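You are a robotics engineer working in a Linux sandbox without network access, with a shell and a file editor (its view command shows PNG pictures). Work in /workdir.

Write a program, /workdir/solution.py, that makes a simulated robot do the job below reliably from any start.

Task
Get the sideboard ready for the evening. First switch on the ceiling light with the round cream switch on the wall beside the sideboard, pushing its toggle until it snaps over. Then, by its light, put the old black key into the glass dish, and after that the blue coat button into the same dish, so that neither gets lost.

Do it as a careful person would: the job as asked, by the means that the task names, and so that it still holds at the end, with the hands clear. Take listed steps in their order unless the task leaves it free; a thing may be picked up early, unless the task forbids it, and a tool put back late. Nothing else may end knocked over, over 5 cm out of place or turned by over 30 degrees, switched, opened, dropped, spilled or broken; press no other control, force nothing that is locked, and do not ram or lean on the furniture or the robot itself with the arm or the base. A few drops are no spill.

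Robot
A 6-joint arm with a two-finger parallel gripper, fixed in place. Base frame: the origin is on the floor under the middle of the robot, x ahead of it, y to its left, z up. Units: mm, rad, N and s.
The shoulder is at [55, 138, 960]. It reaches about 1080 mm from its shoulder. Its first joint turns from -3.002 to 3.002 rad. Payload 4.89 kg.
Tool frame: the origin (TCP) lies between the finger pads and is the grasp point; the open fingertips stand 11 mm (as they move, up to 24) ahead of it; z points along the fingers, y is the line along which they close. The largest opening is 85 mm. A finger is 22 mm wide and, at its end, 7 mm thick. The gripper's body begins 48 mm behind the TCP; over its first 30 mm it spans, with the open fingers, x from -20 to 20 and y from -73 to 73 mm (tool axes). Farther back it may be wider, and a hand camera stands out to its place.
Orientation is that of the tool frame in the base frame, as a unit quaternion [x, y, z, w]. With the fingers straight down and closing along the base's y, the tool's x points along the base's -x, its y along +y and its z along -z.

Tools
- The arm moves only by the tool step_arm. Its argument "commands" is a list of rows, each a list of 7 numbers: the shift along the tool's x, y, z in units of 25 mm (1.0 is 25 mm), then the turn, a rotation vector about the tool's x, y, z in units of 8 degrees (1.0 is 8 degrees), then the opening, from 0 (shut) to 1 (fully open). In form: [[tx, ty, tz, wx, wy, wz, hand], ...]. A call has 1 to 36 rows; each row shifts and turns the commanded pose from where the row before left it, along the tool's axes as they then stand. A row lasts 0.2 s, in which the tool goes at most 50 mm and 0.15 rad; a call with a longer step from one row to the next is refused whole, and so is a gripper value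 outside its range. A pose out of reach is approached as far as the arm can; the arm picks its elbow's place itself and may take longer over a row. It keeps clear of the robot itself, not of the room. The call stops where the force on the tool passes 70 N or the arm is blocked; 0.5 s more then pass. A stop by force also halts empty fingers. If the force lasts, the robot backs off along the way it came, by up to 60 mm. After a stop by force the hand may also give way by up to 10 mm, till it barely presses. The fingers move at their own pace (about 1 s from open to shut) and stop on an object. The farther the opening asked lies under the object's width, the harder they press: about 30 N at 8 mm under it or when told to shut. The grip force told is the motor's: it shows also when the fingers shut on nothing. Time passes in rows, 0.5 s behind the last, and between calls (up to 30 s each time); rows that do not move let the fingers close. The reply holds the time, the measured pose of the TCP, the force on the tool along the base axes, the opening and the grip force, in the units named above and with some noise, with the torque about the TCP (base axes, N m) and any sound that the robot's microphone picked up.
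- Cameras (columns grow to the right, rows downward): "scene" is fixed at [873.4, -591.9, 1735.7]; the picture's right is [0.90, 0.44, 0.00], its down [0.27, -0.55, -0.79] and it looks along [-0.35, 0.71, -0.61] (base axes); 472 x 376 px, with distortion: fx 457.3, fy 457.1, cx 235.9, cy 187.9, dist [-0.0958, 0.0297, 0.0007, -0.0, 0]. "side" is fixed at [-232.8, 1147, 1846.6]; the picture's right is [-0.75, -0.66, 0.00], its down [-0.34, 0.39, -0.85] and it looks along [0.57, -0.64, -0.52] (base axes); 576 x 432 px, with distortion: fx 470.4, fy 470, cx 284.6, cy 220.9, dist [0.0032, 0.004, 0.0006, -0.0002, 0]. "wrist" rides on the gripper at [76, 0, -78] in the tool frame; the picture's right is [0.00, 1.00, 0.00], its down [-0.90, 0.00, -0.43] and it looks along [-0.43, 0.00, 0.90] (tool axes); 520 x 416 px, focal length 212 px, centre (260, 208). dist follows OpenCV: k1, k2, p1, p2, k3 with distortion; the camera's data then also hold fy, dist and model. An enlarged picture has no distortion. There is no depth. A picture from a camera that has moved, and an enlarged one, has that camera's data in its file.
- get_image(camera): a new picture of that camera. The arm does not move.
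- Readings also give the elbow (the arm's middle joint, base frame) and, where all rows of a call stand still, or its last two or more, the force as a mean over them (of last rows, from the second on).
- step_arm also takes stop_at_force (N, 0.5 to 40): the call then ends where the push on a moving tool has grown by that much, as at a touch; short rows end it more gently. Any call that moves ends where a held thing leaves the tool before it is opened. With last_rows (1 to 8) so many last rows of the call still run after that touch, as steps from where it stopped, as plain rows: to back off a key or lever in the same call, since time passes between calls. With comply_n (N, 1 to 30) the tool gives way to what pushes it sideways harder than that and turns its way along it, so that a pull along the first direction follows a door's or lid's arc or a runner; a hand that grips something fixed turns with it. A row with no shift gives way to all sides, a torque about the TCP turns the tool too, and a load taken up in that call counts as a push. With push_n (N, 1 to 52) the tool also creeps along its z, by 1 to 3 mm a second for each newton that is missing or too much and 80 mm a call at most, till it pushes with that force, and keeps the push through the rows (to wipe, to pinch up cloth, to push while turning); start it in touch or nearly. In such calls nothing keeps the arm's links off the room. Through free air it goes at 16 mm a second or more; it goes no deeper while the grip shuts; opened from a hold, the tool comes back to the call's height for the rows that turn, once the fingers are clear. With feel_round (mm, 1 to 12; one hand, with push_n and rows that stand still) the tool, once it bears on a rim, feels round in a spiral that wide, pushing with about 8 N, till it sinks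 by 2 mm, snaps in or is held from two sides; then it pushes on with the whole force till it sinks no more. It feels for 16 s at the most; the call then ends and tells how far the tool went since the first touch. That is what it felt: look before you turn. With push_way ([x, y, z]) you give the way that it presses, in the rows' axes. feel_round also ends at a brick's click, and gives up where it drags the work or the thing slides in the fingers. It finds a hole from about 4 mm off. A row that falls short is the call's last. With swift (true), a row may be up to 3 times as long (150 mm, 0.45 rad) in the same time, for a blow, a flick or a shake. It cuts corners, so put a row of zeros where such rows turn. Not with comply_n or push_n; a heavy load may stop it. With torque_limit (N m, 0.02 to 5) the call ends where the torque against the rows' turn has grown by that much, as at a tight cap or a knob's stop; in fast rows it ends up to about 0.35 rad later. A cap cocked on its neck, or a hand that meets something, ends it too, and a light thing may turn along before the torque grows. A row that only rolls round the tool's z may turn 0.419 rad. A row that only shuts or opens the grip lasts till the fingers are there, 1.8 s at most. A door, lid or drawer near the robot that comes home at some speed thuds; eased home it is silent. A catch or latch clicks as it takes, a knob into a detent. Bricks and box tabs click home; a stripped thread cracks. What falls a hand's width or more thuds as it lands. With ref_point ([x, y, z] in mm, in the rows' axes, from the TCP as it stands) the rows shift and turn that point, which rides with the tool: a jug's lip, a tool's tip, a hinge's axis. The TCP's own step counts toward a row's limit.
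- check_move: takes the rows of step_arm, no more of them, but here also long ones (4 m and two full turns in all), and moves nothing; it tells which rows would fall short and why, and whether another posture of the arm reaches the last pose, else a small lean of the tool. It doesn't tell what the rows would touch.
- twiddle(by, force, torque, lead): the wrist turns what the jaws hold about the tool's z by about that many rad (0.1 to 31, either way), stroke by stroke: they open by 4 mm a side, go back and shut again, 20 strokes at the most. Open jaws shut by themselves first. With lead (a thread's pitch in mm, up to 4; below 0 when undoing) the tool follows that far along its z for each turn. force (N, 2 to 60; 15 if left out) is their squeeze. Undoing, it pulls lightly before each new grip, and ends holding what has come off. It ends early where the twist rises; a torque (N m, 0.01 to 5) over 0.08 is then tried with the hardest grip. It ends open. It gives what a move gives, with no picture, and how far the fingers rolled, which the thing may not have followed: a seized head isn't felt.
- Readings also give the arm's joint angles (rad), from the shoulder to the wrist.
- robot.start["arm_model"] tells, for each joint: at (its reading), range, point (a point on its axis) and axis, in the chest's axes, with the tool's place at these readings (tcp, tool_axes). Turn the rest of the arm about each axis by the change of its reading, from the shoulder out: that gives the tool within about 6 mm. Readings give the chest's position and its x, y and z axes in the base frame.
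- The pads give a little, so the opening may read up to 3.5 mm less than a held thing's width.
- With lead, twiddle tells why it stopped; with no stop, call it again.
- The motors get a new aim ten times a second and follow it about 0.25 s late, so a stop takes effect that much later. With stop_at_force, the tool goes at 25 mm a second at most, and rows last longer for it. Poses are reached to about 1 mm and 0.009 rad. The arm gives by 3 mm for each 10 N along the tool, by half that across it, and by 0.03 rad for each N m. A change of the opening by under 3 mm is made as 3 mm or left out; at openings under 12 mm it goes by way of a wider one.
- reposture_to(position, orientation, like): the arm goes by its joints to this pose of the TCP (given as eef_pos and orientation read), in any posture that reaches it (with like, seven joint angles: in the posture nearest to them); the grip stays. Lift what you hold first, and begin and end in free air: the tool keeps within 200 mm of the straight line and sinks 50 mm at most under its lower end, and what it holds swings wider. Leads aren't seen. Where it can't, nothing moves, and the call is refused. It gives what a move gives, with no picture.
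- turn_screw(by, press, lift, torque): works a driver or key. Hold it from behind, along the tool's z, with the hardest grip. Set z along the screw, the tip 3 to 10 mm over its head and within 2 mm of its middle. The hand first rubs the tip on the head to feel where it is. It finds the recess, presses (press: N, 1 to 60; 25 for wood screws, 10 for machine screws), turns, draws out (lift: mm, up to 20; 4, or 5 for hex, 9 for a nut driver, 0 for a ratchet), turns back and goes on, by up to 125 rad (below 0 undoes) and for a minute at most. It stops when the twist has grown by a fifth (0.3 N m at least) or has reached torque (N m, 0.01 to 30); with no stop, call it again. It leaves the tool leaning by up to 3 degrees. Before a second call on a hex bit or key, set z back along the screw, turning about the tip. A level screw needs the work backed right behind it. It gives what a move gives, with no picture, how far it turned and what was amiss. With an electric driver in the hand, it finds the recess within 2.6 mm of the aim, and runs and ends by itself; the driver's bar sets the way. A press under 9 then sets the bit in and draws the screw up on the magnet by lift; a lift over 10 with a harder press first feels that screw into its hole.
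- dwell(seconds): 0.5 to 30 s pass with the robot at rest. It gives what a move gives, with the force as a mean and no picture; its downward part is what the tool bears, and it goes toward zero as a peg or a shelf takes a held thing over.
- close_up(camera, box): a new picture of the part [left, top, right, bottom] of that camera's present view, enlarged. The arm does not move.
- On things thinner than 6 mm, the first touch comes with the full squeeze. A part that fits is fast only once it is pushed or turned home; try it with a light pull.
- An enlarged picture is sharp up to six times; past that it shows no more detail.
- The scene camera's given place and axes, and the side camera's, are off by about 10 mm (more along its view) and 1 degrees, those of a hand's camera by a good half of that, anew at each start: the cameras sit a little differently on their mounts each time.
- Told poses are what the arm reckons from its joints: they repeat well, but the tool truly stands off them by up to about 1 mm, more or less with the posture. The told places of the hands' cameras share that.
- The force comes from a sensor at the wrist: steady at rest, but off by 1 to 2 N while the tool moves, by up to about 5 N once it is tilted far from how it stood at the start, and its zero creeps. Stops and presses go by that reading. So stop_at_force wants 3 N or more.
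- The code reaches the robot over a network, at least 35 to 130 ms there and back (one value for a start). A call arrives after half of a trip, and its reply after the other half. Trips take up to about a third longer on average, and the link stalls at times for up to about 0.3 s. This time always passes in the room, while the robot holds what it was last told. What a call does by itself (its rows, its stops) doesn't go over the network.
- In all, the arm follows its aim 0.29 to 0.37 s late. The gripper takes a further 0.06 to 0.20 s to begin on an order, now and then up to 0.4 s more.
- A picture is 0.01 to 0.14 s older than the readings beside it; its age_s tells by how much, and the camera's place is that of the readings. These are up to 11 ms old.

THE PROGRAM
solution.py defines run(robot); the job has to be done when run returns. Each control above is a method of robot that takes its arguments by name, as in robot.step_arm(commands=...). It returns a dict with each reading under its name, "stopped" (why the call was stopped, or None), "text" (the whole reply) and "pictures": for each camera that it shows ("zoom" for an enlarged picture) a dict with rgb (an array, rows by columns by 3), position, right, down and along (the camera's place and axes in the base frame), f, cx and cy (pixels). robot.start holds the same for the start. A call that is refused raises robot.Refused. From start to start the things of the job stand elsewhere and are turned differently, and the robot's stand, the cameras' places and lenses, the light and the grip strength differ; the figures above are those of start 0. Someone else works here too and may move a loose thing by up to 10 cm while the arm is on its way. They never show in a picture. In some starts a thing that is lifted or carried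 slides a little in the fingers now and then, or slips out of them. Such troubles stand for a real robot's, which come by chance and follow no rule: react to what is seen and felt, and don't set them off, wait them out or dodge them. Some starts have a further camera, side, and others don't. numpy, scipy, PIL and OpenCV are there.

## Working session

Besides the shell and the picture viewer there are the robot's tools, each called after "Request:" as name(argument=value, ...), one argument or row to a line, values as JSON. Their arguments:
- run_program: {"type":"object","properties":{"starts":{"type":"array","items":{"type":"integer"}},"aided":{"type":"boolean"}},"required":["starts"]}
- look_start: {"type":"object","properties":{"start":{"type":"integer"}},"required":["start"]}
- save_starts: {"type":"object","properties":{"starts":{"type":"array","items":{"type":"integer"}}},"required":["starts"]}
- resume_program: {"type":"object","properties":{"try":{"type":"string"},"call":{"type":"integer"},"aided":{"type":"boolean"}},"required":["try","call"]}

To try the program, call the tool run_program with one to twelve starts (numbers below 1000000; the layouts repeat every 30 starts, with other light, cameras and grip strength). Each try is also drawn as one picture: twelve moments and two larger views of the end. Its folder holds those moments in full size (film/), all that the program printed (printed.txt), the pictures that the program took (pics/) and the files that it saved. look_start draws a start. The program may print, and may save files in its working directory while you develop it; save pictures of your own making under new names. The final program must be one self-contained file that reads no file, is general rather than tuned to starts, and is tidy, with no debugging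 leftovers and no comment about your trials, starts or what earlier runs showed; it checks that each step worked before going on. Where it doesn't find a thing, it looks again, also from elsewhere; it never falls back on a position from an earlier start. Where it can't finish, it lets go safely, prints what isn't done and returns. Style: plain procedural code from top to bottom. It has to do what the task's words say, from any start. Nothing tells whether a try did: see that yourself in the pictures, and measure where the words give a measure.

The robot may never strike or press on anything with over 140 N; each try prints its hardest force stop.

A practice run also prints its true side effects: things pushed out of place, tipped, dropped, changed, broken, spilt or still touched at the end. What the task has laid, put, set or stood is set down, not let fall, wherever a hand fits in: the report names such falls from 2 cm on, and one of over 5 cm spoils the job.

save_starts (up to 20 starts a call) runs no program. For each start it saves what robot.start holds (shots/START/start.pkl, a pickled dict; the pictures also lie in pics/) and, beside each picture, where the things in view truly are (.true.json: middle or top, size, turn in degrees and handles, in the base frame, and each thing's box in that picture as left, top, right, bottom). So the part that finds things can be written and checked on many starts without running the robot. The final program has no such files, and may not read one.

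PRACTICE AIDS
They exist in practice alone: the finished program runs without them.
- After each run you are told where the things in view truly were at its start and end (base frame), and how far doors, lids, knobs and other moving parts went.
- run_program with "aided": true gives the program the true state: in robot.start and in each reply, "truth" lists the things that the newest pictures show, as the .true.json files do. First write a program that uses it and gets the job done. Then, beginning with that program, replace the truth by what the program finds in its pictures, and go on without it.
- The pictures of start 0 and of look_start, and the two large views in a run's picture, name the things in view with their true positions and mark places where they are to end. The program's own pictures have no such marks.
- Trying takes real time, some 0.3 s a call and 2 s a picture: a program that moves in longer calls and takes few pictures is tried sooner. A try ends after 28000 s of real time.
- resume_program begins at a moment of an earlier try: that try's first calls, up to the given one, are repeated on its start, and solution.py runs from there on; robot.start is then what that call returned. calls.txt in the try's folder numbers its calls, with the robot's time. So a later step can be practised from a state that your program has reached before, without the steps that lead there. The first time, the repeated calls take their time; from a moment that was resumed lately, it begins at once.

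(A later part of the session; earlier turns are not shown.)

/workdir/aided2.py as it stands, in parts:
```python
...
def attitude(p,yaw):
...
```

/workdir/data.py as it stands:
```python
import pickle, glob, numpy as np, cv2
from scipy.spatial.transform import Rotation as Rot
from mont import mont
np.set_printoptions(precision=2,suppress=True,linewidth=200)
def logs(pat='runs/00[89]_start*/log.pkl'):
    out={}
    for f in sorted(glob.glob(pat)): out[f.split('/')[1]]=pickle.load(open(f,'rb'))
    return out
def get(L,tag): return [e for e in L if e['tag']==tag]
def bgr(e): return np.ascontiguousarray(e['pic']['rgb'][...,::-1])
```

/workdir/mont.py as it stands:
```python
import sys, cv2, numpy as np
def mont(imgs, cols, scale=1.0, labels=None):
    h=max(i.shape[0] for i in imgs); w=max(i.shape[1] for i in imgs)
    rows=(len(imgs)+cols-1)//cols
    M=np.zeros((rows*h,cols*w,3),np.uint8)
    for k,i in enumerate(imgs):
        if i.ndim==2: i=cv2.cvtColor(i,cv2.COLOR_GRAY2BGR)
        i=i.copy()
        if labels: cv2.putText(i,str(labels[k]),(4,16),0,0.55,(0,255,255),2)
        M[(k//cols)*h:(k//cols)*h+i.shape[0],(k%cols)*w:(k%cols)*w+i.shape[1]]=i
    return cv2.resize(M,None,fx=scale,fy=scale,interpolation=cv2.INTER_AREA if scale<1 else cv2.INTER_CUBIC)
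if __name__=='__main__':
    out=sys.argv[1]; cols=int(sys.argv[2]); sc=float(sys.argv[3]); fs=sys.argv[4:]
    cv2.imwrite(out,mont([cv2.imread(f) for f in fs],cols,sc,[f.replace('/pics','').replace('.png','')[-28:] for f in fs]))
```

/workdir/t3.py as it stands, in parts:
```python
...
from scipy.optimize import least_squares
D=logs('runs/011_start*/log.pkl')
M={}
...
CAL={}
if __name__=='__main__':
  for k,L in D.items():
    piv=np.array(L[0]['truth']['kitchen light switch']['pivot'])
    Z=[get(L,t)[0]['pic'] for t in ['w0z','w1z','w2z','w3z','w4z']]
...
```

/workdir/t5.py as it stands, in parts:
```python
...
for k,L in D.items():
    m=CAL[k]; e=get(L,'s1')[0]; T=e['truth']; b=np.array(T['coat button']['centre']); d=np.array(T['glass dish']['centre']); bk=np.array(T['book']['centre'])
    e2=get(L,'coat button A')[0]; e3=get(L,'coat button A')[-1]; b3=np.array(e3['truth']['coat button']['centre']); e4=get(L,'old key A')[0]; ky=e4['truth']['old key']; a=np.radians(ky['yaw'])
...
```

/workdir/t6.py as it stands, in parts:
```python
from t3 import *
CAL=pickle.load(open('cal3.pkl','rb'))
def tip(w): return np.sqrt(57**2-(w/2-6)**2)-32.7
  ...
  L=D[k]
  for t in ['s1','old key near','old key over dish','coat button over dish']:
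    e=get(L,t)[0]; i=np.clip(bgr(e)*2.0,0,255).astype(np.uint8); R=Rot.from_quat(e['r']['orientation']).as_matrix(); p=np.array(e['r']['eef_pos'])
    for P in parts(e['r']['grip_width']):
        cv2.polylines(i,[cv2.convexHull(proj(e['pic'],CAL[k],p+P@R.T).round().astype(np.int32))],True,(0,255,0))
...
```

View /workdir/v/a.png

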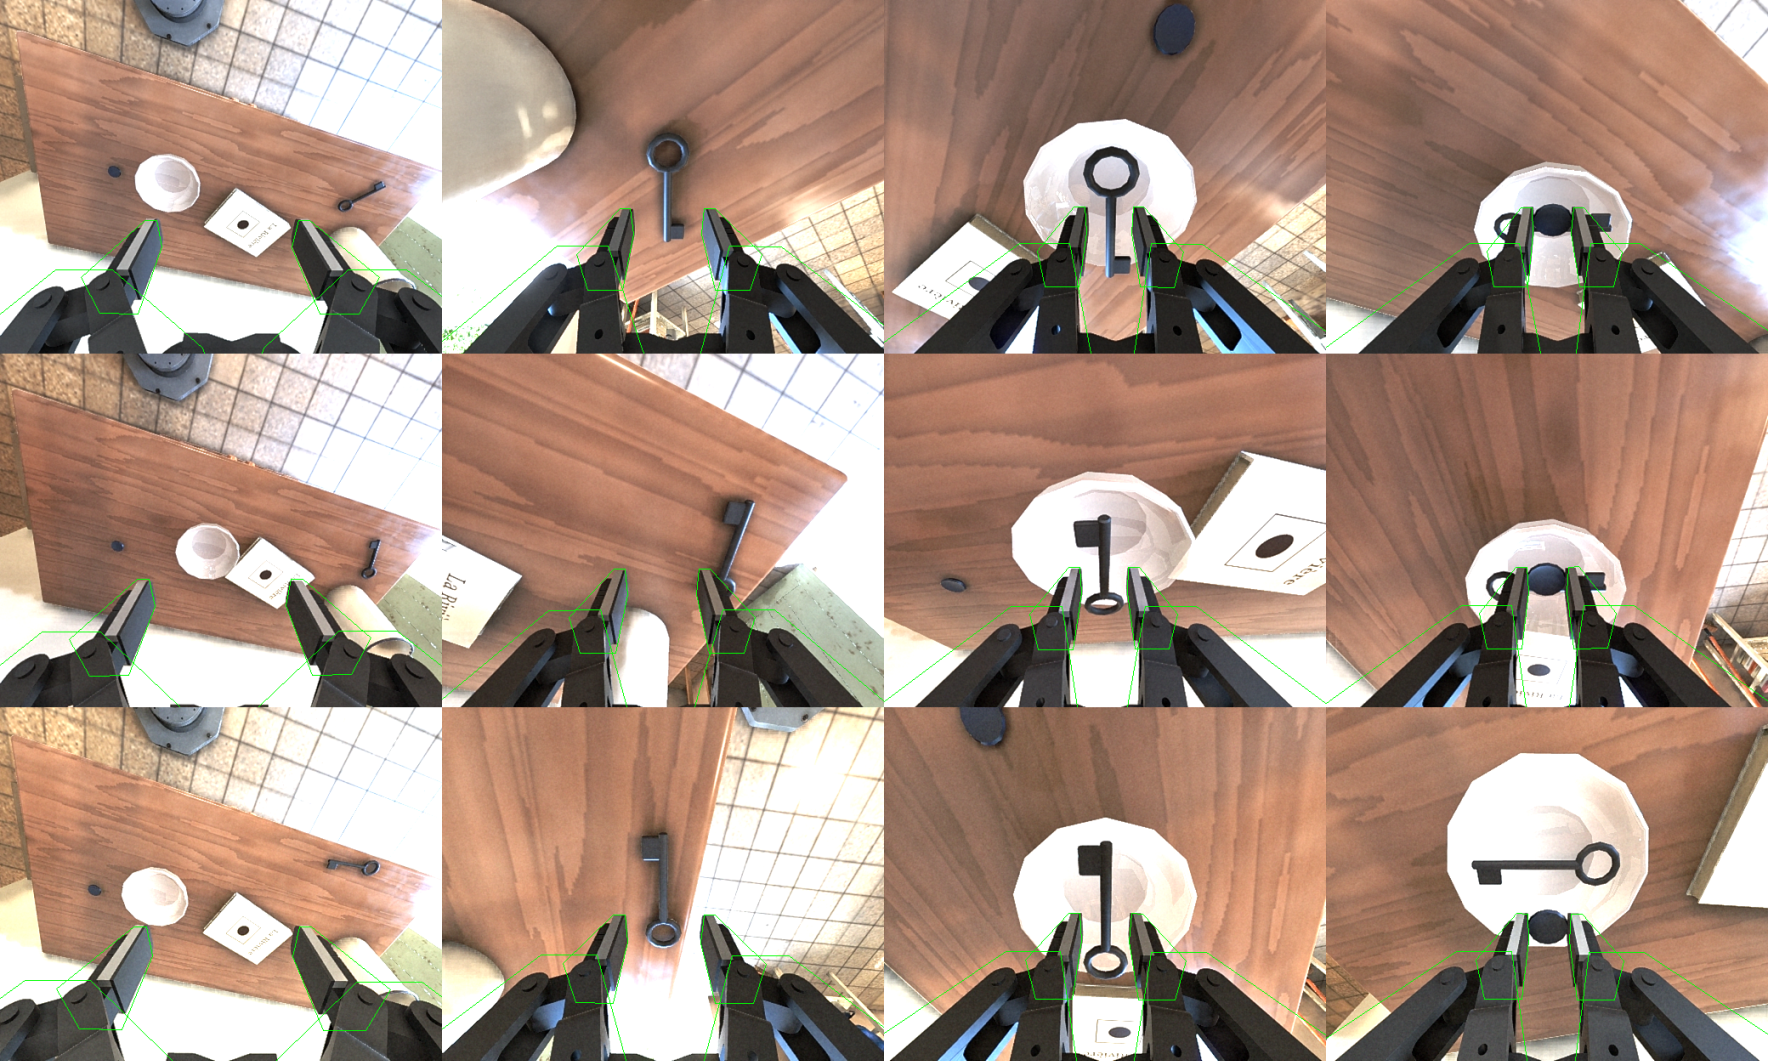

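View /workdir/v/b.png

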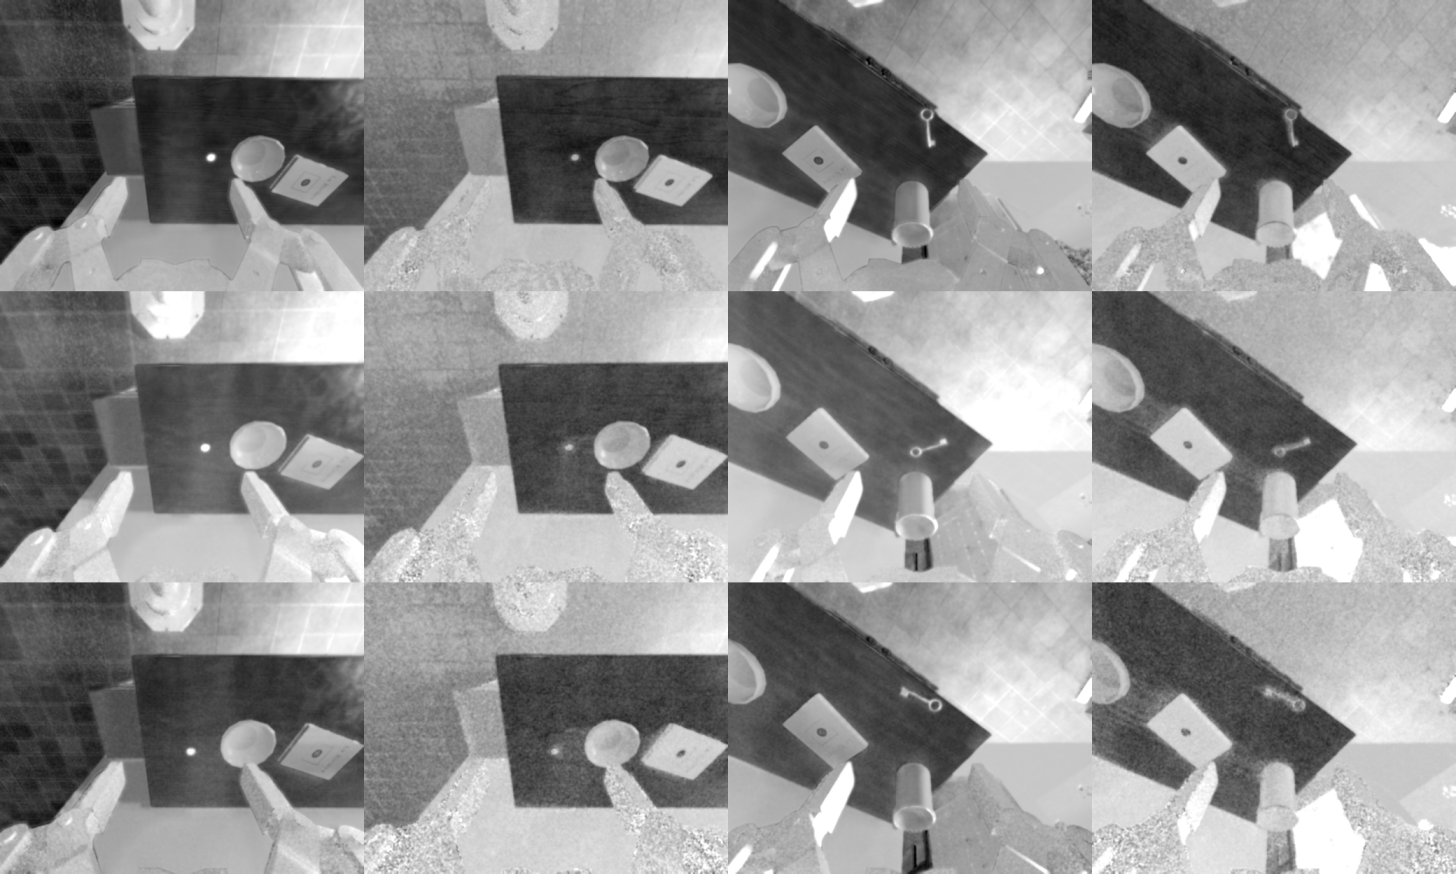

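```bash
cd /workdir && cat > vis.py <<'E'
import cv2
import numpy as np
from scipy.optimize import least_squares, minimize
from scipy.spatial.transform import Rotation

UP = np.array([0.0, 0.0, 1.0])
DISH_RADIUS, DISH_HEIGHT = 65.0, 41.0

def turn(axis, angle):
    return Rotation.from_euler(axis, angle).as_matrix()

def fingertip(opening):
    return np.sqrt(57 ** 2 - (opening / 2 - 6) ** 2) - 32.7

def hand_parts(opening):
    tip, gap = fingertip(opening), opening / 2
    def section(half, inner, outer, z):
        return [(x, y, z) for x in (-half, half) for y in (inner, outer)]
    finger = np.array(section(11, gap, gap + 7, tip) + section(13, gap, gap + 18, tip - 38))
    links = np.array(section(18, gap + 2, gap + 24, tip - 40) + section(20, 5, max(62, gap + 31), -52)
                     + section(20, 0, 68, -70))
    palm = np.array(section(32, -35, 35, -62) + section(32, -35, 35, -70))
    return [finger, finger * [1, -1, 1], links, links * [1, -1, 1], palm]

def remount(view, mount):
    return dict(view, origin=view["origin"] + view["axes"] @ mount[:3],
                axes=view["axes"] @ Rotation.from_rotvec(mount[3:]).as_matrix())

def as_view(picture, mount):
    axes = np.column_stack([picture["right"], picture["down"], picture["along"]])
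    view = dict(rgb=np.asarray(picture["rgb"], np.float32), origin=np.array(picture["position"], float),
                axes=Rotation.from_matrix(axes).as_matrix(), f=picture["f"],
                centre=np.array([picture["cx"], picture["cy"]]) - 0.5)
    return remount(view, mount)

def project(view, points):
    local = (points - view["origin"]) @ view["axes"]
    return view["f"] * local[..., :2] / np.maximum(local[..., 2:], 1.0) + view["centre"]

def disc(radius):
    return cv2.getStructuringElement(cv2.MORPH_ELLIPSE, (2 * int(radius) + 1,) * 2)

def add_cues(view, place, attitude, opening):
    hand = np.zeros(view["rgb"].shape[:2], np.uint8)
    for part in hand_parts(opening):
        pixels = project(view, place + part @ attitude.T).round().astype(np.int32)
        cv2.fillConvexPoly(hand, cv2.convexHull(pixels), 1)
    hand = cv2.dilate(hand, disc(3)) > 0
    red, green, blue = cv2.split(cv2.GaussianBlur(view["rgb"], (0, 0), 0.7) + 4)
    redness = np.log(red / green) - 0.5 * np.log(green / blue)
    wood = max(np.percentile(redness[~hand], 85), 0.1)
    pale = np.clip((0.85 - redness / wood) / 0.45, 0, 1)
    warmth = np.maximum(red - 0.6 * blue, 1)
    around = cv2.morphologyEx(warmth, cv2.MORPH_CLOSE, np.ones((51, 51), np.uint8))
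    dark = np.clip((1 - warmth / around - 0.25) / 0.45, 0, 1)
    navy = dark * np.clip((np.log(blue / red) + 0.1) / 0.2, 0, 1)
    for name, cue in (("pale", pale), ("dark", dark), ("navy", navy)):
        view[name] = np.where(hand, np.nan, cue).astype(np.float32)
    return view

def sample(views, cue, points):
    layers = []
    for view in views:
        pixels = project(view, points).astype(np.float32)
        layers.append(cv2.remap(view[cue], pixels, None, cv2.INTER_LINEAR, borderValue=np.nan))
    return np.array(layers)

def blend(layers):
    return np.nansum(layers, 0) / np.maximum(np.isfinite(layers).sum(0), 1)

def plane(centre, half, height, pitch):
    x, y = np.meshgrid(*(np.arange(c - h, c + h, pitch) for c, h in zip(centre, half)), indexing="ij")
    return np.dstack([x, y, np.full_like(x, height)])

def stencil(covers):
    grid = plane((0, 0), (80, 80), 0.0, 1.0) + [0.5, 0.5, 0]
    body = covers(grid[..., 0], grid[..., 1])
    inward = cv2.distanceTransform(body.astype(np.uint8), cv2.DIST_L2, 5)
    outward = cv2.distanceTransform((~body).astype(np.uint8), cv2.DIST_L2, 5)
    inside, outside = body & (inward < 12), ~body & (outward < 7)
    weights = inside / inside.sum() - outside / outside.sum()
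    return grid[inside | outside], weights[inside | outside]

def key_outline(x, y):
    bow = abs(np.hypot(x + 36, y) - 13.2) < 3
    shank = (abs(y) < 3.4) & (x > -22) & (x < 54)
    bit = (abs(x - 42.5) < 9) & (abs(y - 8) < 7.5)
    return bow | shank | bit

KEY = dict(name="key", cue="dark", stencil=stencil(key_outline), width=32.0, thickness=9.0,
           turns=[turn("xz", [flip, yaw]) for flip in (0, np.pi) for yaw in np.radians(range(0, 360, 6))])
BUTTON = dict(name="button", cue="navy", stencil=stencil(lambda x, y: np.hypot(x, y) < 14.2), width=28.0,
              thickness=5.0, turns=[np.eye(3)])
DISH = dict(name="dish", cue="pale", stencil=stencil(lambda x, y: np.hypot(x, y) < DISH_RADIUS), turns=[np.eye(3)])

def refine(views, thing, place, axes):
    points, weights = thing["stencil"]
    stereo, long = len(views) > 1, len(thing["turns"]) > 1
    steps = np.diag([2, 2, 4, 0.03, 0.1, 0.03])[[True, True, stereo, False, stereo and long, long]]
    def pose(amounts):
        change = amounts @ steps
        return place + change[:3], axes @ Rotation.from_rotvec(change[3:]).as_matrix()
    def misfit(amounts):
        middle, turned = pose(amounts)
        return -blend(sample(views, thing["cue"], (middle + points @ turned.T)[None]))[0] @ weights
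    simplex = np.vstack([np.zeros(len(steps)), np.eye(len(steps))])
    best = minimize(misfit, simplex[0], method="Nelder-Mead", options=dict(initial_simplex=simplex, xatol=0.05, fatol=1e-3))
    return dict(zip(("place", "axes"), pose(best.x)), score=-best.fun)

def find(views, thing, centre, half, heights):
    points, weights = thing["stencil"]
    size = 2 * np.ceil(np.linalg.norm(points, axis=1).max() / 2) + 1
    bins = np.arange(-size, size + 1, 2)
    kernels = [np.histogram2d(*(points @ axes.T)[:, :2].T, bins, weights=weights)[0] for axes in thing["turns"]]
    starts = []
    for height in heights:
        grid = plane(centre, half, height, 2.0)
        picture = blend(sample(views, thing["cue"], grid)).astype(np.float32)
        scores = np.array([cv2.filter2D(picture, -1, kernel, borderType=cv2.BORDER_CONSTANT) for kernel in kernels])
        which, row, column = np.unravel_index(scores.argmax(), scores.shape)
        starts.append((scores.max(), grid[row, column], thing["turns"][which]))
    starts.sort(key=lambda start: -start[0])
    fits = [refine(views, thing, place, axes) for _, place, axes in starts[:4]]
    return max(fits, key=lambda fit: fit["score"])
E
cat > t7.py <<'E'
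from data import *
from vis import *
import time
D=logs('runs/011_start*/log.pkl'); CAL=pickle.load(open('cal3.pkl','rb'))
def V(e,m): return add_cues(as_view(e['pic'],m),np.array(e['r']['eef_pos']),Rot.from_quat(e['r']['orientation']).as_matrix(),e['r']['grip_width'])
def rep(f,t,dz):
    a=f['axes'][:,0]; return f"{f['score']:.2f} {(f['place']-t['centre']-[0,0,dz]).round(1)}"+(f" y{(np.degrees(np.arctan2(a[1],a[0]))-t['yaw']+180)%360-180:.0f} p{np.degrees(a[2]):.0f}" if t['name']=='old key' else '')
if __name__=='__main__':
  for k,L in D.items():
    m=CAL[k]; t0=time.time(); S=[V(get(L,t)[0],m) for t in('s0','s1','s2')]; T=get(L,'s2')[0]['truth']; piv=np.array(T['kitchen light switch']['pivot'])
    c=piv[:2]+[-250,620]; h=(300,520)
    d=find(S,DISH,c,h,np.arange(700,1000,10.)); top=d['place'][2]-41; t1=time.time()
    ky=find(S,KEY,c,h,[top+4.5]); b=find(S,BUTTON,c,h,[top+2.5])
    print(k[9:],'D',rep(d,T['glass dish'],20.5),'K',rep(ky,T['old key'],0.5),'B',rep(b,T['coat button'],0.5),round(t1-t0,1),round(time.time()-t1,1))
E
python3 t7.py
```

```text
10 D 0.50 [-0.8  0.3 -1.9] K 0.49 [-0.9 -0.  -0.5] y2 p-2 B 0.71 [ 2.6 -0.6 -8.2] 1.1 0.7
12 D 0.65 [ 0.3 -0.2 -0.4] K 0.55 [ 2.1 -0.1 -1.4] y-0 p1 B 0.63 [ 6.1 -0.9 -7.8] 0.8 0.7
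13 D 0.61 [-2.1  0.8  0.4] K 0.47 [-1.3 -0.7  0.5] y1 p1 B 0.77 [ 1.2  1.  -4.5] 0.8 0.7
15 D 0.46 [ 0.8  0.2 -0.5] K 0.44 [ 1.3 -1.1  2. ] y-0 p-2 B 0.73 [ 5.5 -0.3 -6.5] 0.8 0.7
17 D 0.60 [ 1.1 -1.2 -1.3] K 0.48 [ 2.8  0.5 -4.4] y0 p-3 B 0.62 [ 6.1 -3.1 -9.6] 0.9 0.7
19 D 0.48 [  4.2  -0.3 -22.8] K 0.50 [ 1.  -1.4  0.1] y0 p1 B 0.73 [ 4.4 -1.8 -7. ] 0.8 0.7
2 D 0.57 [-0.5  0.3 -1.8] K 0.50 [ 2.2  0.8 -1. ] y-1 p-0 B 0.71 [ 4.8 -0.6 -8.5] 0.8 0.7
20 D 0.52 [-1.9  0.9  0.1] K 0.49 [ 0.7  0.3 -4.3] y1 p-3 B 0.65 [ 4.1 -0.5 -8.4] 0.8 0.7
6 D 0.65 [ 0.8 -0.9 -0.6] K 0.49 [ 2.7 -0.2 -2. ] y0 p-2 B 0.68 [ 4.9 -2.7 -7.6] 0.8 0.6
9 D 0.49 [ 0.9  0.  -2.7] K 0.51 [ 0.4  0.7 -2.6] y2 p-2 B 0.74 [ 3.5 -0.5 -6.9] 0.8 0.7
```

```bash
cd /workdir && cat > t8.py <<'E'
from t7 import *
ims=[]
for k in ['011_start19','011_start15']:
    L=D[k]; m=CAL[k]; S=[V(get(L,t)[0],m) for t in('s0','s1','s2')]; T=get(L,'s2')[0]['truth']; piv=np.array(T['kitchen light switch']['pivot'])
    c=piv[:2]+[-250,620]; h=(300,520)
    for cue,z in (('pale',891),('dark',854)):
        ly=sample(S,cue,plane(c,h,z,2.0))
        ims+=[np.nan_to_num(l*255,nan=90).astype(np.uint8) for l in ly]+[(blend(ly)*255).astype(np.uint8)]
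cv2.imwrite('v/a.png',mont(ims,4,0.9))
E
python3 t8.py
```

```text
(no output)
```

View /workdir/v/a.png

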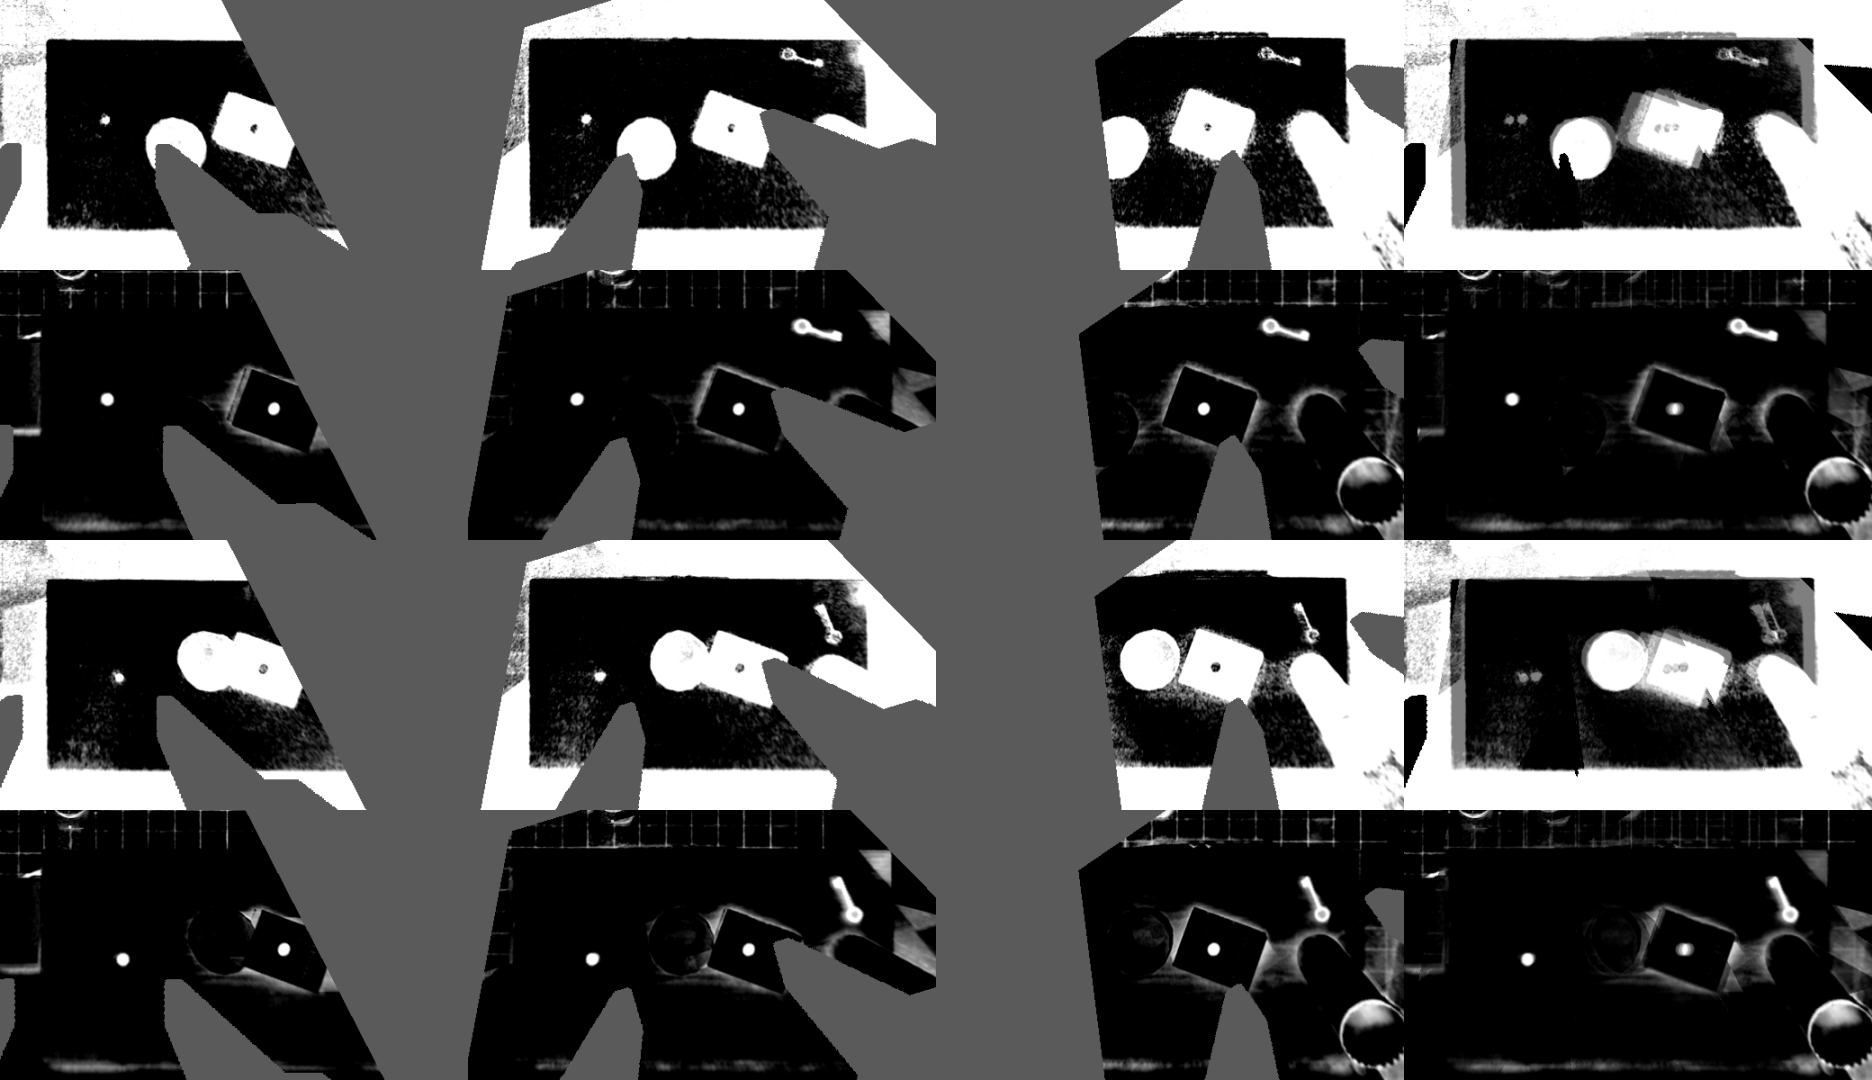

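```bash
cd /workdir && python3 - <<'E'
s=open('vis.py').read()
s=s.replace("pale = np.clip((0.85 - redness / wood) / 0.45, 0, 1)","pale = np.clip((0.72 - redness / wood) / 0.35, 0, 1)")
s=s.replace("dark = np.clip((1 - warmth / around - 0.25) / 0.45, 0, 1)","dark = np.clip((0.6 - warmth / around) / 0.35, 0, 1)")
s=s.replace("    return np.nansum(layers, 0) / np.maximum(np.isfinite(layers).sum(0), 1)","    mean = np.nansum(layers, 0) / np.maximum(np.isfinite(layers).sum(0), 1)\n    return (mean + np.fmin(mean, np.fmin.reduce(layers))) / 2")
open('vis.py','w').write(s)
E
python3 t7.py; cat > t9.py <<'E'
from t7 import *
for k,L in D.items():
    m=CAL[k]; out=[]
    for name,th,dz,hs in (('old key',KEY,0.5,[4.5,14,24,34,44]),('coat button',BUTTON,0.5,[2.5,12,22,32,42])):
        A=get(L,name+' A'); B=get(L,name+' B')
        for a,b in ((A[0],B[0]),(A[-1],B[-1])):
            t=b['truth'][name]; f=find([V(a,m),V(b,m)],th,np.array(t['centre'][:2])+[7,5],(140,140),850+np.array(hs)); out.append(rep(f,t,dz))
        e=get(L,name+' near')[-1]; t=e['truth'][name]; f=find([V(e,m)],th,np.array(t['centre'][:2])+[7,5],(80,80),[850+hs[0]]); out.append('N '+rep(f,t,dz))
        e=get(L,name+' over dish')[-1]; t=e['truth']['glass dish']; f=find([V(e,m)],DISH,np.array(t['centre'][:2])+[7,5],(180,180),[891.]); out.append('D '+rep(f,t,21)+'\n  ')
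    print(k[9:],' | '.join(out).rstrip())
E
python3 t9.py
```

```text
10 D 0.66 [-0.8  2.3 -2.3] K 0.58 [-1.   0.8 -1.6] y0 p-1 B 0.67 [ 0.9  0.5 -4.8] 0.9 0.6
12 D 0.74 [ 0.6 -0.  -1.3] K 0.68 [ 2.2  0.  -2.1] y0 p-0 B 0.60 [ 2.8  0.4 -2.1] 0.8 0.6
13 D 0.77 [-1.9  0.8 -0.6] K 0.63 [-1.  -0.2 -0.8] y1 p2 B 0.75 [ 0.4  1.4 -3. ] 0.8 0.6
15 D 0.63 [ 0.8  2.2 -0.9] K 0.60 [ 1.8 -1.3  1.9] y0 p0 B 0.69 [ 4.1  0.4 -4.2] 0.7 0.6
17 D 0.71 [ 1.  -1.2 -2.2] K 0.60 [ 3.1  1.4 -5. ] y0 p-1 B 0.57 [ 5.1 -2.  -6.6] 0.7 0.6
19 D 0.59 [-0.8 -1.3 -0.4] K 0.64 [ 1.1 -1.  -0.7] y0 p-0 B 0.69 [ 3.  -0.9 -4.6] 0.8 0.6
2 D 0.71 [-0.6  0.4 -2.1] K 0.62 [ 2.7  1.2 -2.6] y-0 p0 B 0.66 [ 3.5  0.3 -6.6] 0.8 0.6
20 D 0.71 [-2.1  0.6 -0.8] K 0.63 [ 0.8  0.8 -5.1] y1 p-1 B 0.62 [ 1.7  0.8 -5.4] 0.8 0.6
6 D 0.78 [ 1.  -0.9 -1.5] K 0.63 [ 2.9  0.4 -2.7] y0 p-2 B 0.65 [ 2.6 -1.6 -3.6] 0.8 0.6
9 D 0.64 [-0.7 -0.1 -2.8] K 0.64 [ 0.5  1.3 -3.2] y1 p-1 B 0.70 [ 2.5  0.1 -5.3] 0.8 0.6
10 0.66 [-1.   0.3 -1.4] y-0 p0 | 0.79 [ 0.6  0.9 -3.5] y0 p-1 | N 0.70 [ 0.2 -1.2  0. ] y-0 p0 | D 0.55 [ 0.2 -0.6  0. ]
   | 0.79 [ 0.9  0.6 -3.9] | 0.78 [ 0.8  0.1 -3.5] | N 0.77 [-1.1 -1.2  0. ] | D 0.45 [-3.2  0.9  0. ]
12 0.72 [ 1.4 -0.6 -0.7] y0 p-0 | 0.85 [ 1.7  0.1 -2.8] y0 p0 | N 0.75 [ 1.1 -0.7  0. ] y0 p0 | D 0.59 [ 0.9 -0.4  0. ]
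   | 0.77 [ 3.   0.3 -4.3] | 0.83 [ 2.4  0.5 -3.6] | N 0.79 [ 1.5 -2.   0. ] | D 0.48 [ 2.3 -4.2  0. ]
13 0.66 [-1.5  0.1 -0.8] y0 p0 | 0.83 [-0.6  0.3 -2.8] y0 p-0 | N 0.76 [-0.2 -0.1  0. ] y-0 p0 | D 0.60 [-1.2 -0.5  0. ]
   | 0.86 [ 1.1  1.3 -4.5] | 0.91 [ 0.5  1.5 -3.5] | N 0.82 [-0.6 -1.4  0. ] | D 0.54 [-4.2 -2.3  0. ]
15 0.68 [ 1.9 -0.6  0.6] y1 p1 | 0.83 [ 1.6 -0.3 -2. ] y-1 p-1 | N 0.72 [1.2 0.2 0. ] y0 p0 | D 0.50 [-1.7  1.6  0. ]
   | 0.84 [ 2.5  0.4 -2.7] | 0.88 [ 3.2  1.1 -2.7] | N 0.81 [ 0.8 -0.5  0. ] | D 0.46 [ 1.9 -4.3  0. ]
17 0.69 [ 1.3  1.2 -2.8] y0 p-1 | 0.81 [ 0.8 -0.3 -3.2] y1 p-0 | N 0.68 [-0.1 -0.6  0. ] y0 p0 | D 0.61 [0.1 0.  0. ]
   | 0.76 [ 1.7 -0.5 -4.9] | 0.77 [ 1.9 -0.5 -5. ] | N 0.76 [ 0.4 -1.4  0. ] | D 0.49 [ 2.6 -2.7  0. ]
19 0.71 [ 0.7 -0.9 -0.9] y0 p1 | 0.84 [ 0.7 -0.4 -2.7] y0 p0 | N 0.73 [ 0.8 -0.8  0. ] y0 p0 | D 0.61 [ 0.5 -0.8  0. ]
   | 0.85 [ 2.3 -0.4 -4.5] | 0.82 [ 2.3 -0.7 -3.8] | N 0.81 [ 0.8 -1.8  0. ] | D 0.52 [ 3.2 -3.3  0. ]
2 0.68 [ 1.4  0.3 -1.7] y-0 p1 | 0.84 [ 1.3  0.1 -3.2] y-0 p-1 | N 0.74 [-0.6 -0.2  0. ] y-0 p0 | D 0.59 [-0.7  0.4  0. ]
   | 0.82 [ 2.4  1.1 -5.2] | 0.86 [ 1.2  1.3 -3.9] | N 0.78 [ 0.3 -0.7  0. ] | D 0.51 [-1.3 -3.3  0. ]
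20 0.67 [ 0.1  0.1 -2. ] y0 p1 | 0.86 [ 0.2 -0.  -3.4] y0 p0 | N 0.72 [ 0.8 -1.4  0. ] y0 p0 | D 0.57 [ 0.4 -0.4  0. ]
   | 0.78 [ 1.   0.4 -5.7] | 0.82 [ 0.4 -0.3 -4.7] | N 0.82 [-1.9  1.6  0. ] | D 0.65 [ 0.2 -1.5  0. ]
6 0.67 [ 0.8 -0.9  0.9] y0 p0 | 0.87 [ 0.8 -0.5 -2.2] y0 p-1 | N 0.73 [ 1.5 -0.2  0. ] y0 p0 | D 0.59 [ 0.7 -0.5  0. ]
   | 0.81 [ 2.1 -0.1 -4.5] | 0.81 [ 2.4 -0.9 -3. ] | N 0.78 [ 0.2 -0.4  0. ] | D 0.53 [ 3.6 -2.2  0. ]
9 0.69 [ 0.   0.7 -1.7] y0 p0 | 0.87 [ 0.3  0.1 -4.2] y0 p-1 | N 0.49 [  8.4   6.1 -10. ] y-0 p0 | D 0.60 [-0.2 -0.2  0. ]
   | 0.83 [ 1.3  0.2 -5.3] | 0.87 [-43.  177.3   3.1] | N 0.81 [-0.6 -1.8  0. ] | D 0.63 [ 0.6 -0.8  0. ]
```

```bash
cd /workdir && cat > t10.py <<'E'
from t7 import *
ring=lambda r:np.array([[r*np.cos(a),r*np.sin(a),0] for a in np.arange(0,6.28,0.2)])
def col(v,X):
    c=np.nanmedian(sample([v],'rgb',X[None])[0,0],0)+4; ok=np.isfinite(sample([v],'dark',X[None])).all()
    return (np.log(c[2]/c[0]),np.log(c[1]/c[0])) if ok else (np.nan,np.nan)
ims=[]
for k,L in D.items():
    m=CAL[k]; O=[];B=[];W=[]
    for e in L:
        if e['tag'][0] in 'wt' or e['tag']=='start' or 'book' not in e['truth']: continue
        v=V(e,m); T=e['truth']
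        o=np.array(T['book']['centre'])+[0,0,8]
        if e['tag']=='s1':
            f=find([v],dict(BUTTON,cue='dark'),o[:2],(50,50),[866.]); off=f['place']-o
            ims.append(np.clip(sample([v],'rgb',plane(f['place'][:2],(40,40),866,0.5))[0,...,::-1]*2,0,255).astype(np.uint8))
            W=col(v,np.array(T['glass dish']['centre'])+ring(20))
        if e['tag']=='s0': continue
        O.append(col(v,o+off+ring(6))); B.append(col(v,np.array(T['coat button']['centre'])+ring(6)))
    O=np.array(O);B=np.array(B)
    print(k[9:],'dish',np.round(W,2),'oval',np.nanmin(O,0),np.nanmax(O,0),'button',np.nanmin(B,0),np.nanmedian(B,0))
cv2.imwrite('v/a.png',mont(ims,10,1))
E
python3 t10.py 2>&1 | grep -v -i warn
```

```text
  c=np.nanmedian(sample([v],'rgb',X[None])[0,0],0)+4; ok=np.isfinite(sample([v],'dark',X[None])).all()
10 dish [-0.15 -0.1 ] oval [-0.41 -0.25] [-0.33 -0.22] button [0.13 0.01] [0.27 0.05]
12 dish [-0.15 -0.1 ] oval [-0.47 -0.29] [-0.44 -0.27] button [0.16 0.02] [0.21 0.04]
13 dish [-0.02 -0.05] oval [-0.31 -0.18] [-0.24 -0.16] button [0.27 0.06] [0.3  0.09]
15 dish [-0.11 -0.09] oval [-0.33 -0.25] [0.15 0.  ] button [0.07 0.  ] [0.29 0.06]
17 dish [-0.13 -0.1 ] oval [-0.41 -0.26] [-0.01 -0.09] button [ 0.03 -0.06] [0.19 0.02]
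19 dish [-0.05 -0.06] oval [-0.35 -0.24] [0.3  0.08] button [ 0.08 -0.05] [0.34 0.09]
2 dish [-0.1  -0.08] oval [-0.33 -0.22] [0.28 0.07] button [0.2  0.04] [0.25 0.06]
20 dish [-0.13 -0.08] oval [-0.39 -0.23] [ 0.02 -0.04] button [0.03 0.  ] [0.19 0.05]
6 dish [-0.11 -0.09] oval [-0.36 -0.24] [0.25 0.06] button [ 0.04 -0.03] [0.2  0.03]
9 dish [-0.07 -0.05] oval [-0.29 -0.21] [0.36 0.15] button [0.21 0.06] [0.28 0.09]
```

View /workdir/v/a.png

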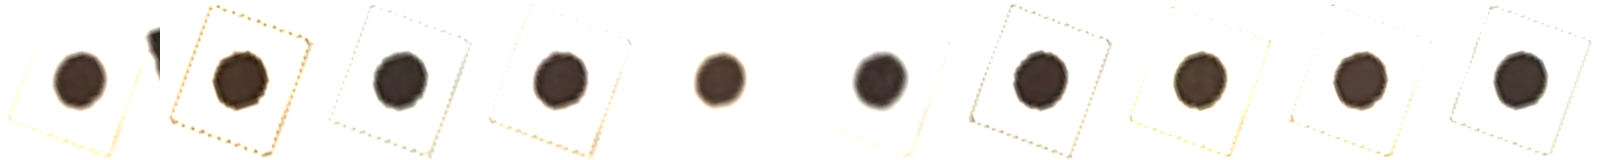

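```bash
cd /workdir && cat > t11.py <<'E'
import json,glob,numpy as np
from scipy.spatial.transform import Rotation as Rot
DOWN=np.diag([-1.,1,-1])
def stretch(p,z):
    w=p-242*z-np.array([60,0,960]); th=np.arctan2(w[1],w[0])-np.arcsin(134/np.hypot(*w[:2]))
    y=np.array([-np.sin(th),np.cos(th),0]); u=np.cross(z,y); u/=np.linalg.norm(u)
    return np.linalg.norm(w-134*y-100*u)
for s in range(30):
    T={}
    for f in glob.glob(f'shots/{s}/pics/*.true.json'):
        for t in json.load(open(f))['things']: T[t['name']]=t
    k=T['old key']; c=np.array(k['centre']); q=np.arctan2(c[1],c[0]-60); r=np.hypot(c[0]-60,c[1])
    if r<850: continue
    out=[]
    for h in (0,55):
        best=None
        for a in range(-30,31):
            for x in range(-20,21):
                cost=a*a+6*x*x
                if best and cost>=best[0]: continue
                R=Rot.from_euler('z',np.radians(k['yaw'])).as_matrix()@DOWN@Rot.from_rotvec(np.radians([x,a,0])).as_matrix()
                if stretch(c+[0,0,h-4]-23*R[:,2],R[:,2])<809: best=(cost,a,x)
        out.append(best[1:])
    print(s,T['kitchen light switch']['pivot'][:2],c[:2],round(r),'axis vs radial',round((k['yaw']-np.degrees(q)+90)%180-90),out)
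E
python3 t11.py; python3 - <<'E'
import sys; sys.path.insert(0,'/workdir')
import os; os.chdir('/workdir')
from data import *
for k,L in logs('runs/0*_start*/log.pkl').items():
    for n in ('old key','coat button'):
        H=[e for e in L if e['tag'] in(n+' near',n+' hover',n+' A') and n in e.get('truth',{})] if isinstance(L,list) and L and 'tag' in L[0] else []
        if len(H)>1:
            a=np.array(H[0]['truth'][n]['centre']); N=[e for e in H if e['tag'].endswith('near')]
            if not N: continue
            b=np.array(N[0]['truth'][n]['centre'])
            if np.linalg.norm(a-b)>5: print(k,n,a,b,'d',round(np.linalg.norm(a-b)),'piv',L[0]['truth'].get('kitchen light switch',{}).get('pivot'),'r',round(np.hypot(b[0]-60,b[1])))
E
```

```text
3 [851.0, -100.0] [412. 859.] 928 axis vs radial 43 [(-6, 1), (-9, 2)]
6 [851.0, -150.0] [475. 755.] 862 axis vs radial 28 [(0, 0), (0, 0)]
7 [801.0, -150.0] [384. 791.] 855 axis vs radial 67 [(0, 0), (0, 0)]
10 [851.0, -150.0] [509. 757.] 880 axis vs radial 64 [(0, 0), (0, 0)]
11 [901.0, -150.0] [494. 827.] 934 axis vs radial -46 [(8, 1), (11, 2)]
15 [851.0, -150.0] [496. 793.] 905 axis vs radial -39 [(1, 0), (3, 1)]
16 [851.0, -100.0] [488. 836.] 939 axis vs radial -22 [(8, 0), (10, 1)]
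18 [851.0, -150.0] [494. 797.] 908 axis vs radial 76 [(0, 1), (-2, 3)]
21 [801.0, -100.0] [463. 813.] 907 axis vs radial -5 [(1, 0), (4, 0)]
22 [901.0, -150.0] [500. 783.] 898 axis vs radial 8 [(0, 0), (2, 0)]
23 [901.0, -200.0] [556. 732.] 884 axis vs radial -31 [(0, 0), (0, 0)]
25 [851.0, -100.0] [464. 846.] 938 axis vs radial 8 [(-7, 0), (-10, 0)]
26 [851.0, -100.0] [445. 872.] 953 axis vs radial -56 [(13, 4), (17, 4)]
29 [801.0, -100.0] [382. 793.] 856 axis vs radial -39 [(0, 0), (0, 0)]
008_start26 coat button [636. 258. 852.] [581. 201. 852.] d 79 piv [851.0, -100.0, 1250.0] r 558
009_start11 old key [494. 827. 854.] [499. 776. 854.] d 51 piv [901.0, -150.0, 1250.0] r 892
009_start14 old key [487. 722. 854.] [559. 750. 854.] d 77 piv [901.0, -150.0, 1250.0] r 901
009_start16 coat button [633. 216. 852.] [658. 291. 852.] d 79 piv [851.0, -100.0, 1250.0] r 665
009_start7 old key [384. 791. 854.] [418. 829. 854.] d 51 piv [801.0, -150.0, 1250.0] r 903
011_start15 old key [496. 793. 854.] [480. 850. 854.] d 59 piv [851.0, -150.0, 1250.0] r 948
011_start17 old key [419. 718. 854.] [495. 669. 854.] d 90 piv [851.0, -150.0, 1250.0] r 798
011_start19 old key [436. 727. 854.] [512. 757. 854.] d 82 piv [851.0, -150.0, 1250.0] r 882
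011_start20 coat button [632. 124. 852.] [670.  44. 852.] d 89 piv [851.0, -200.0, 1250.0] r 612
```

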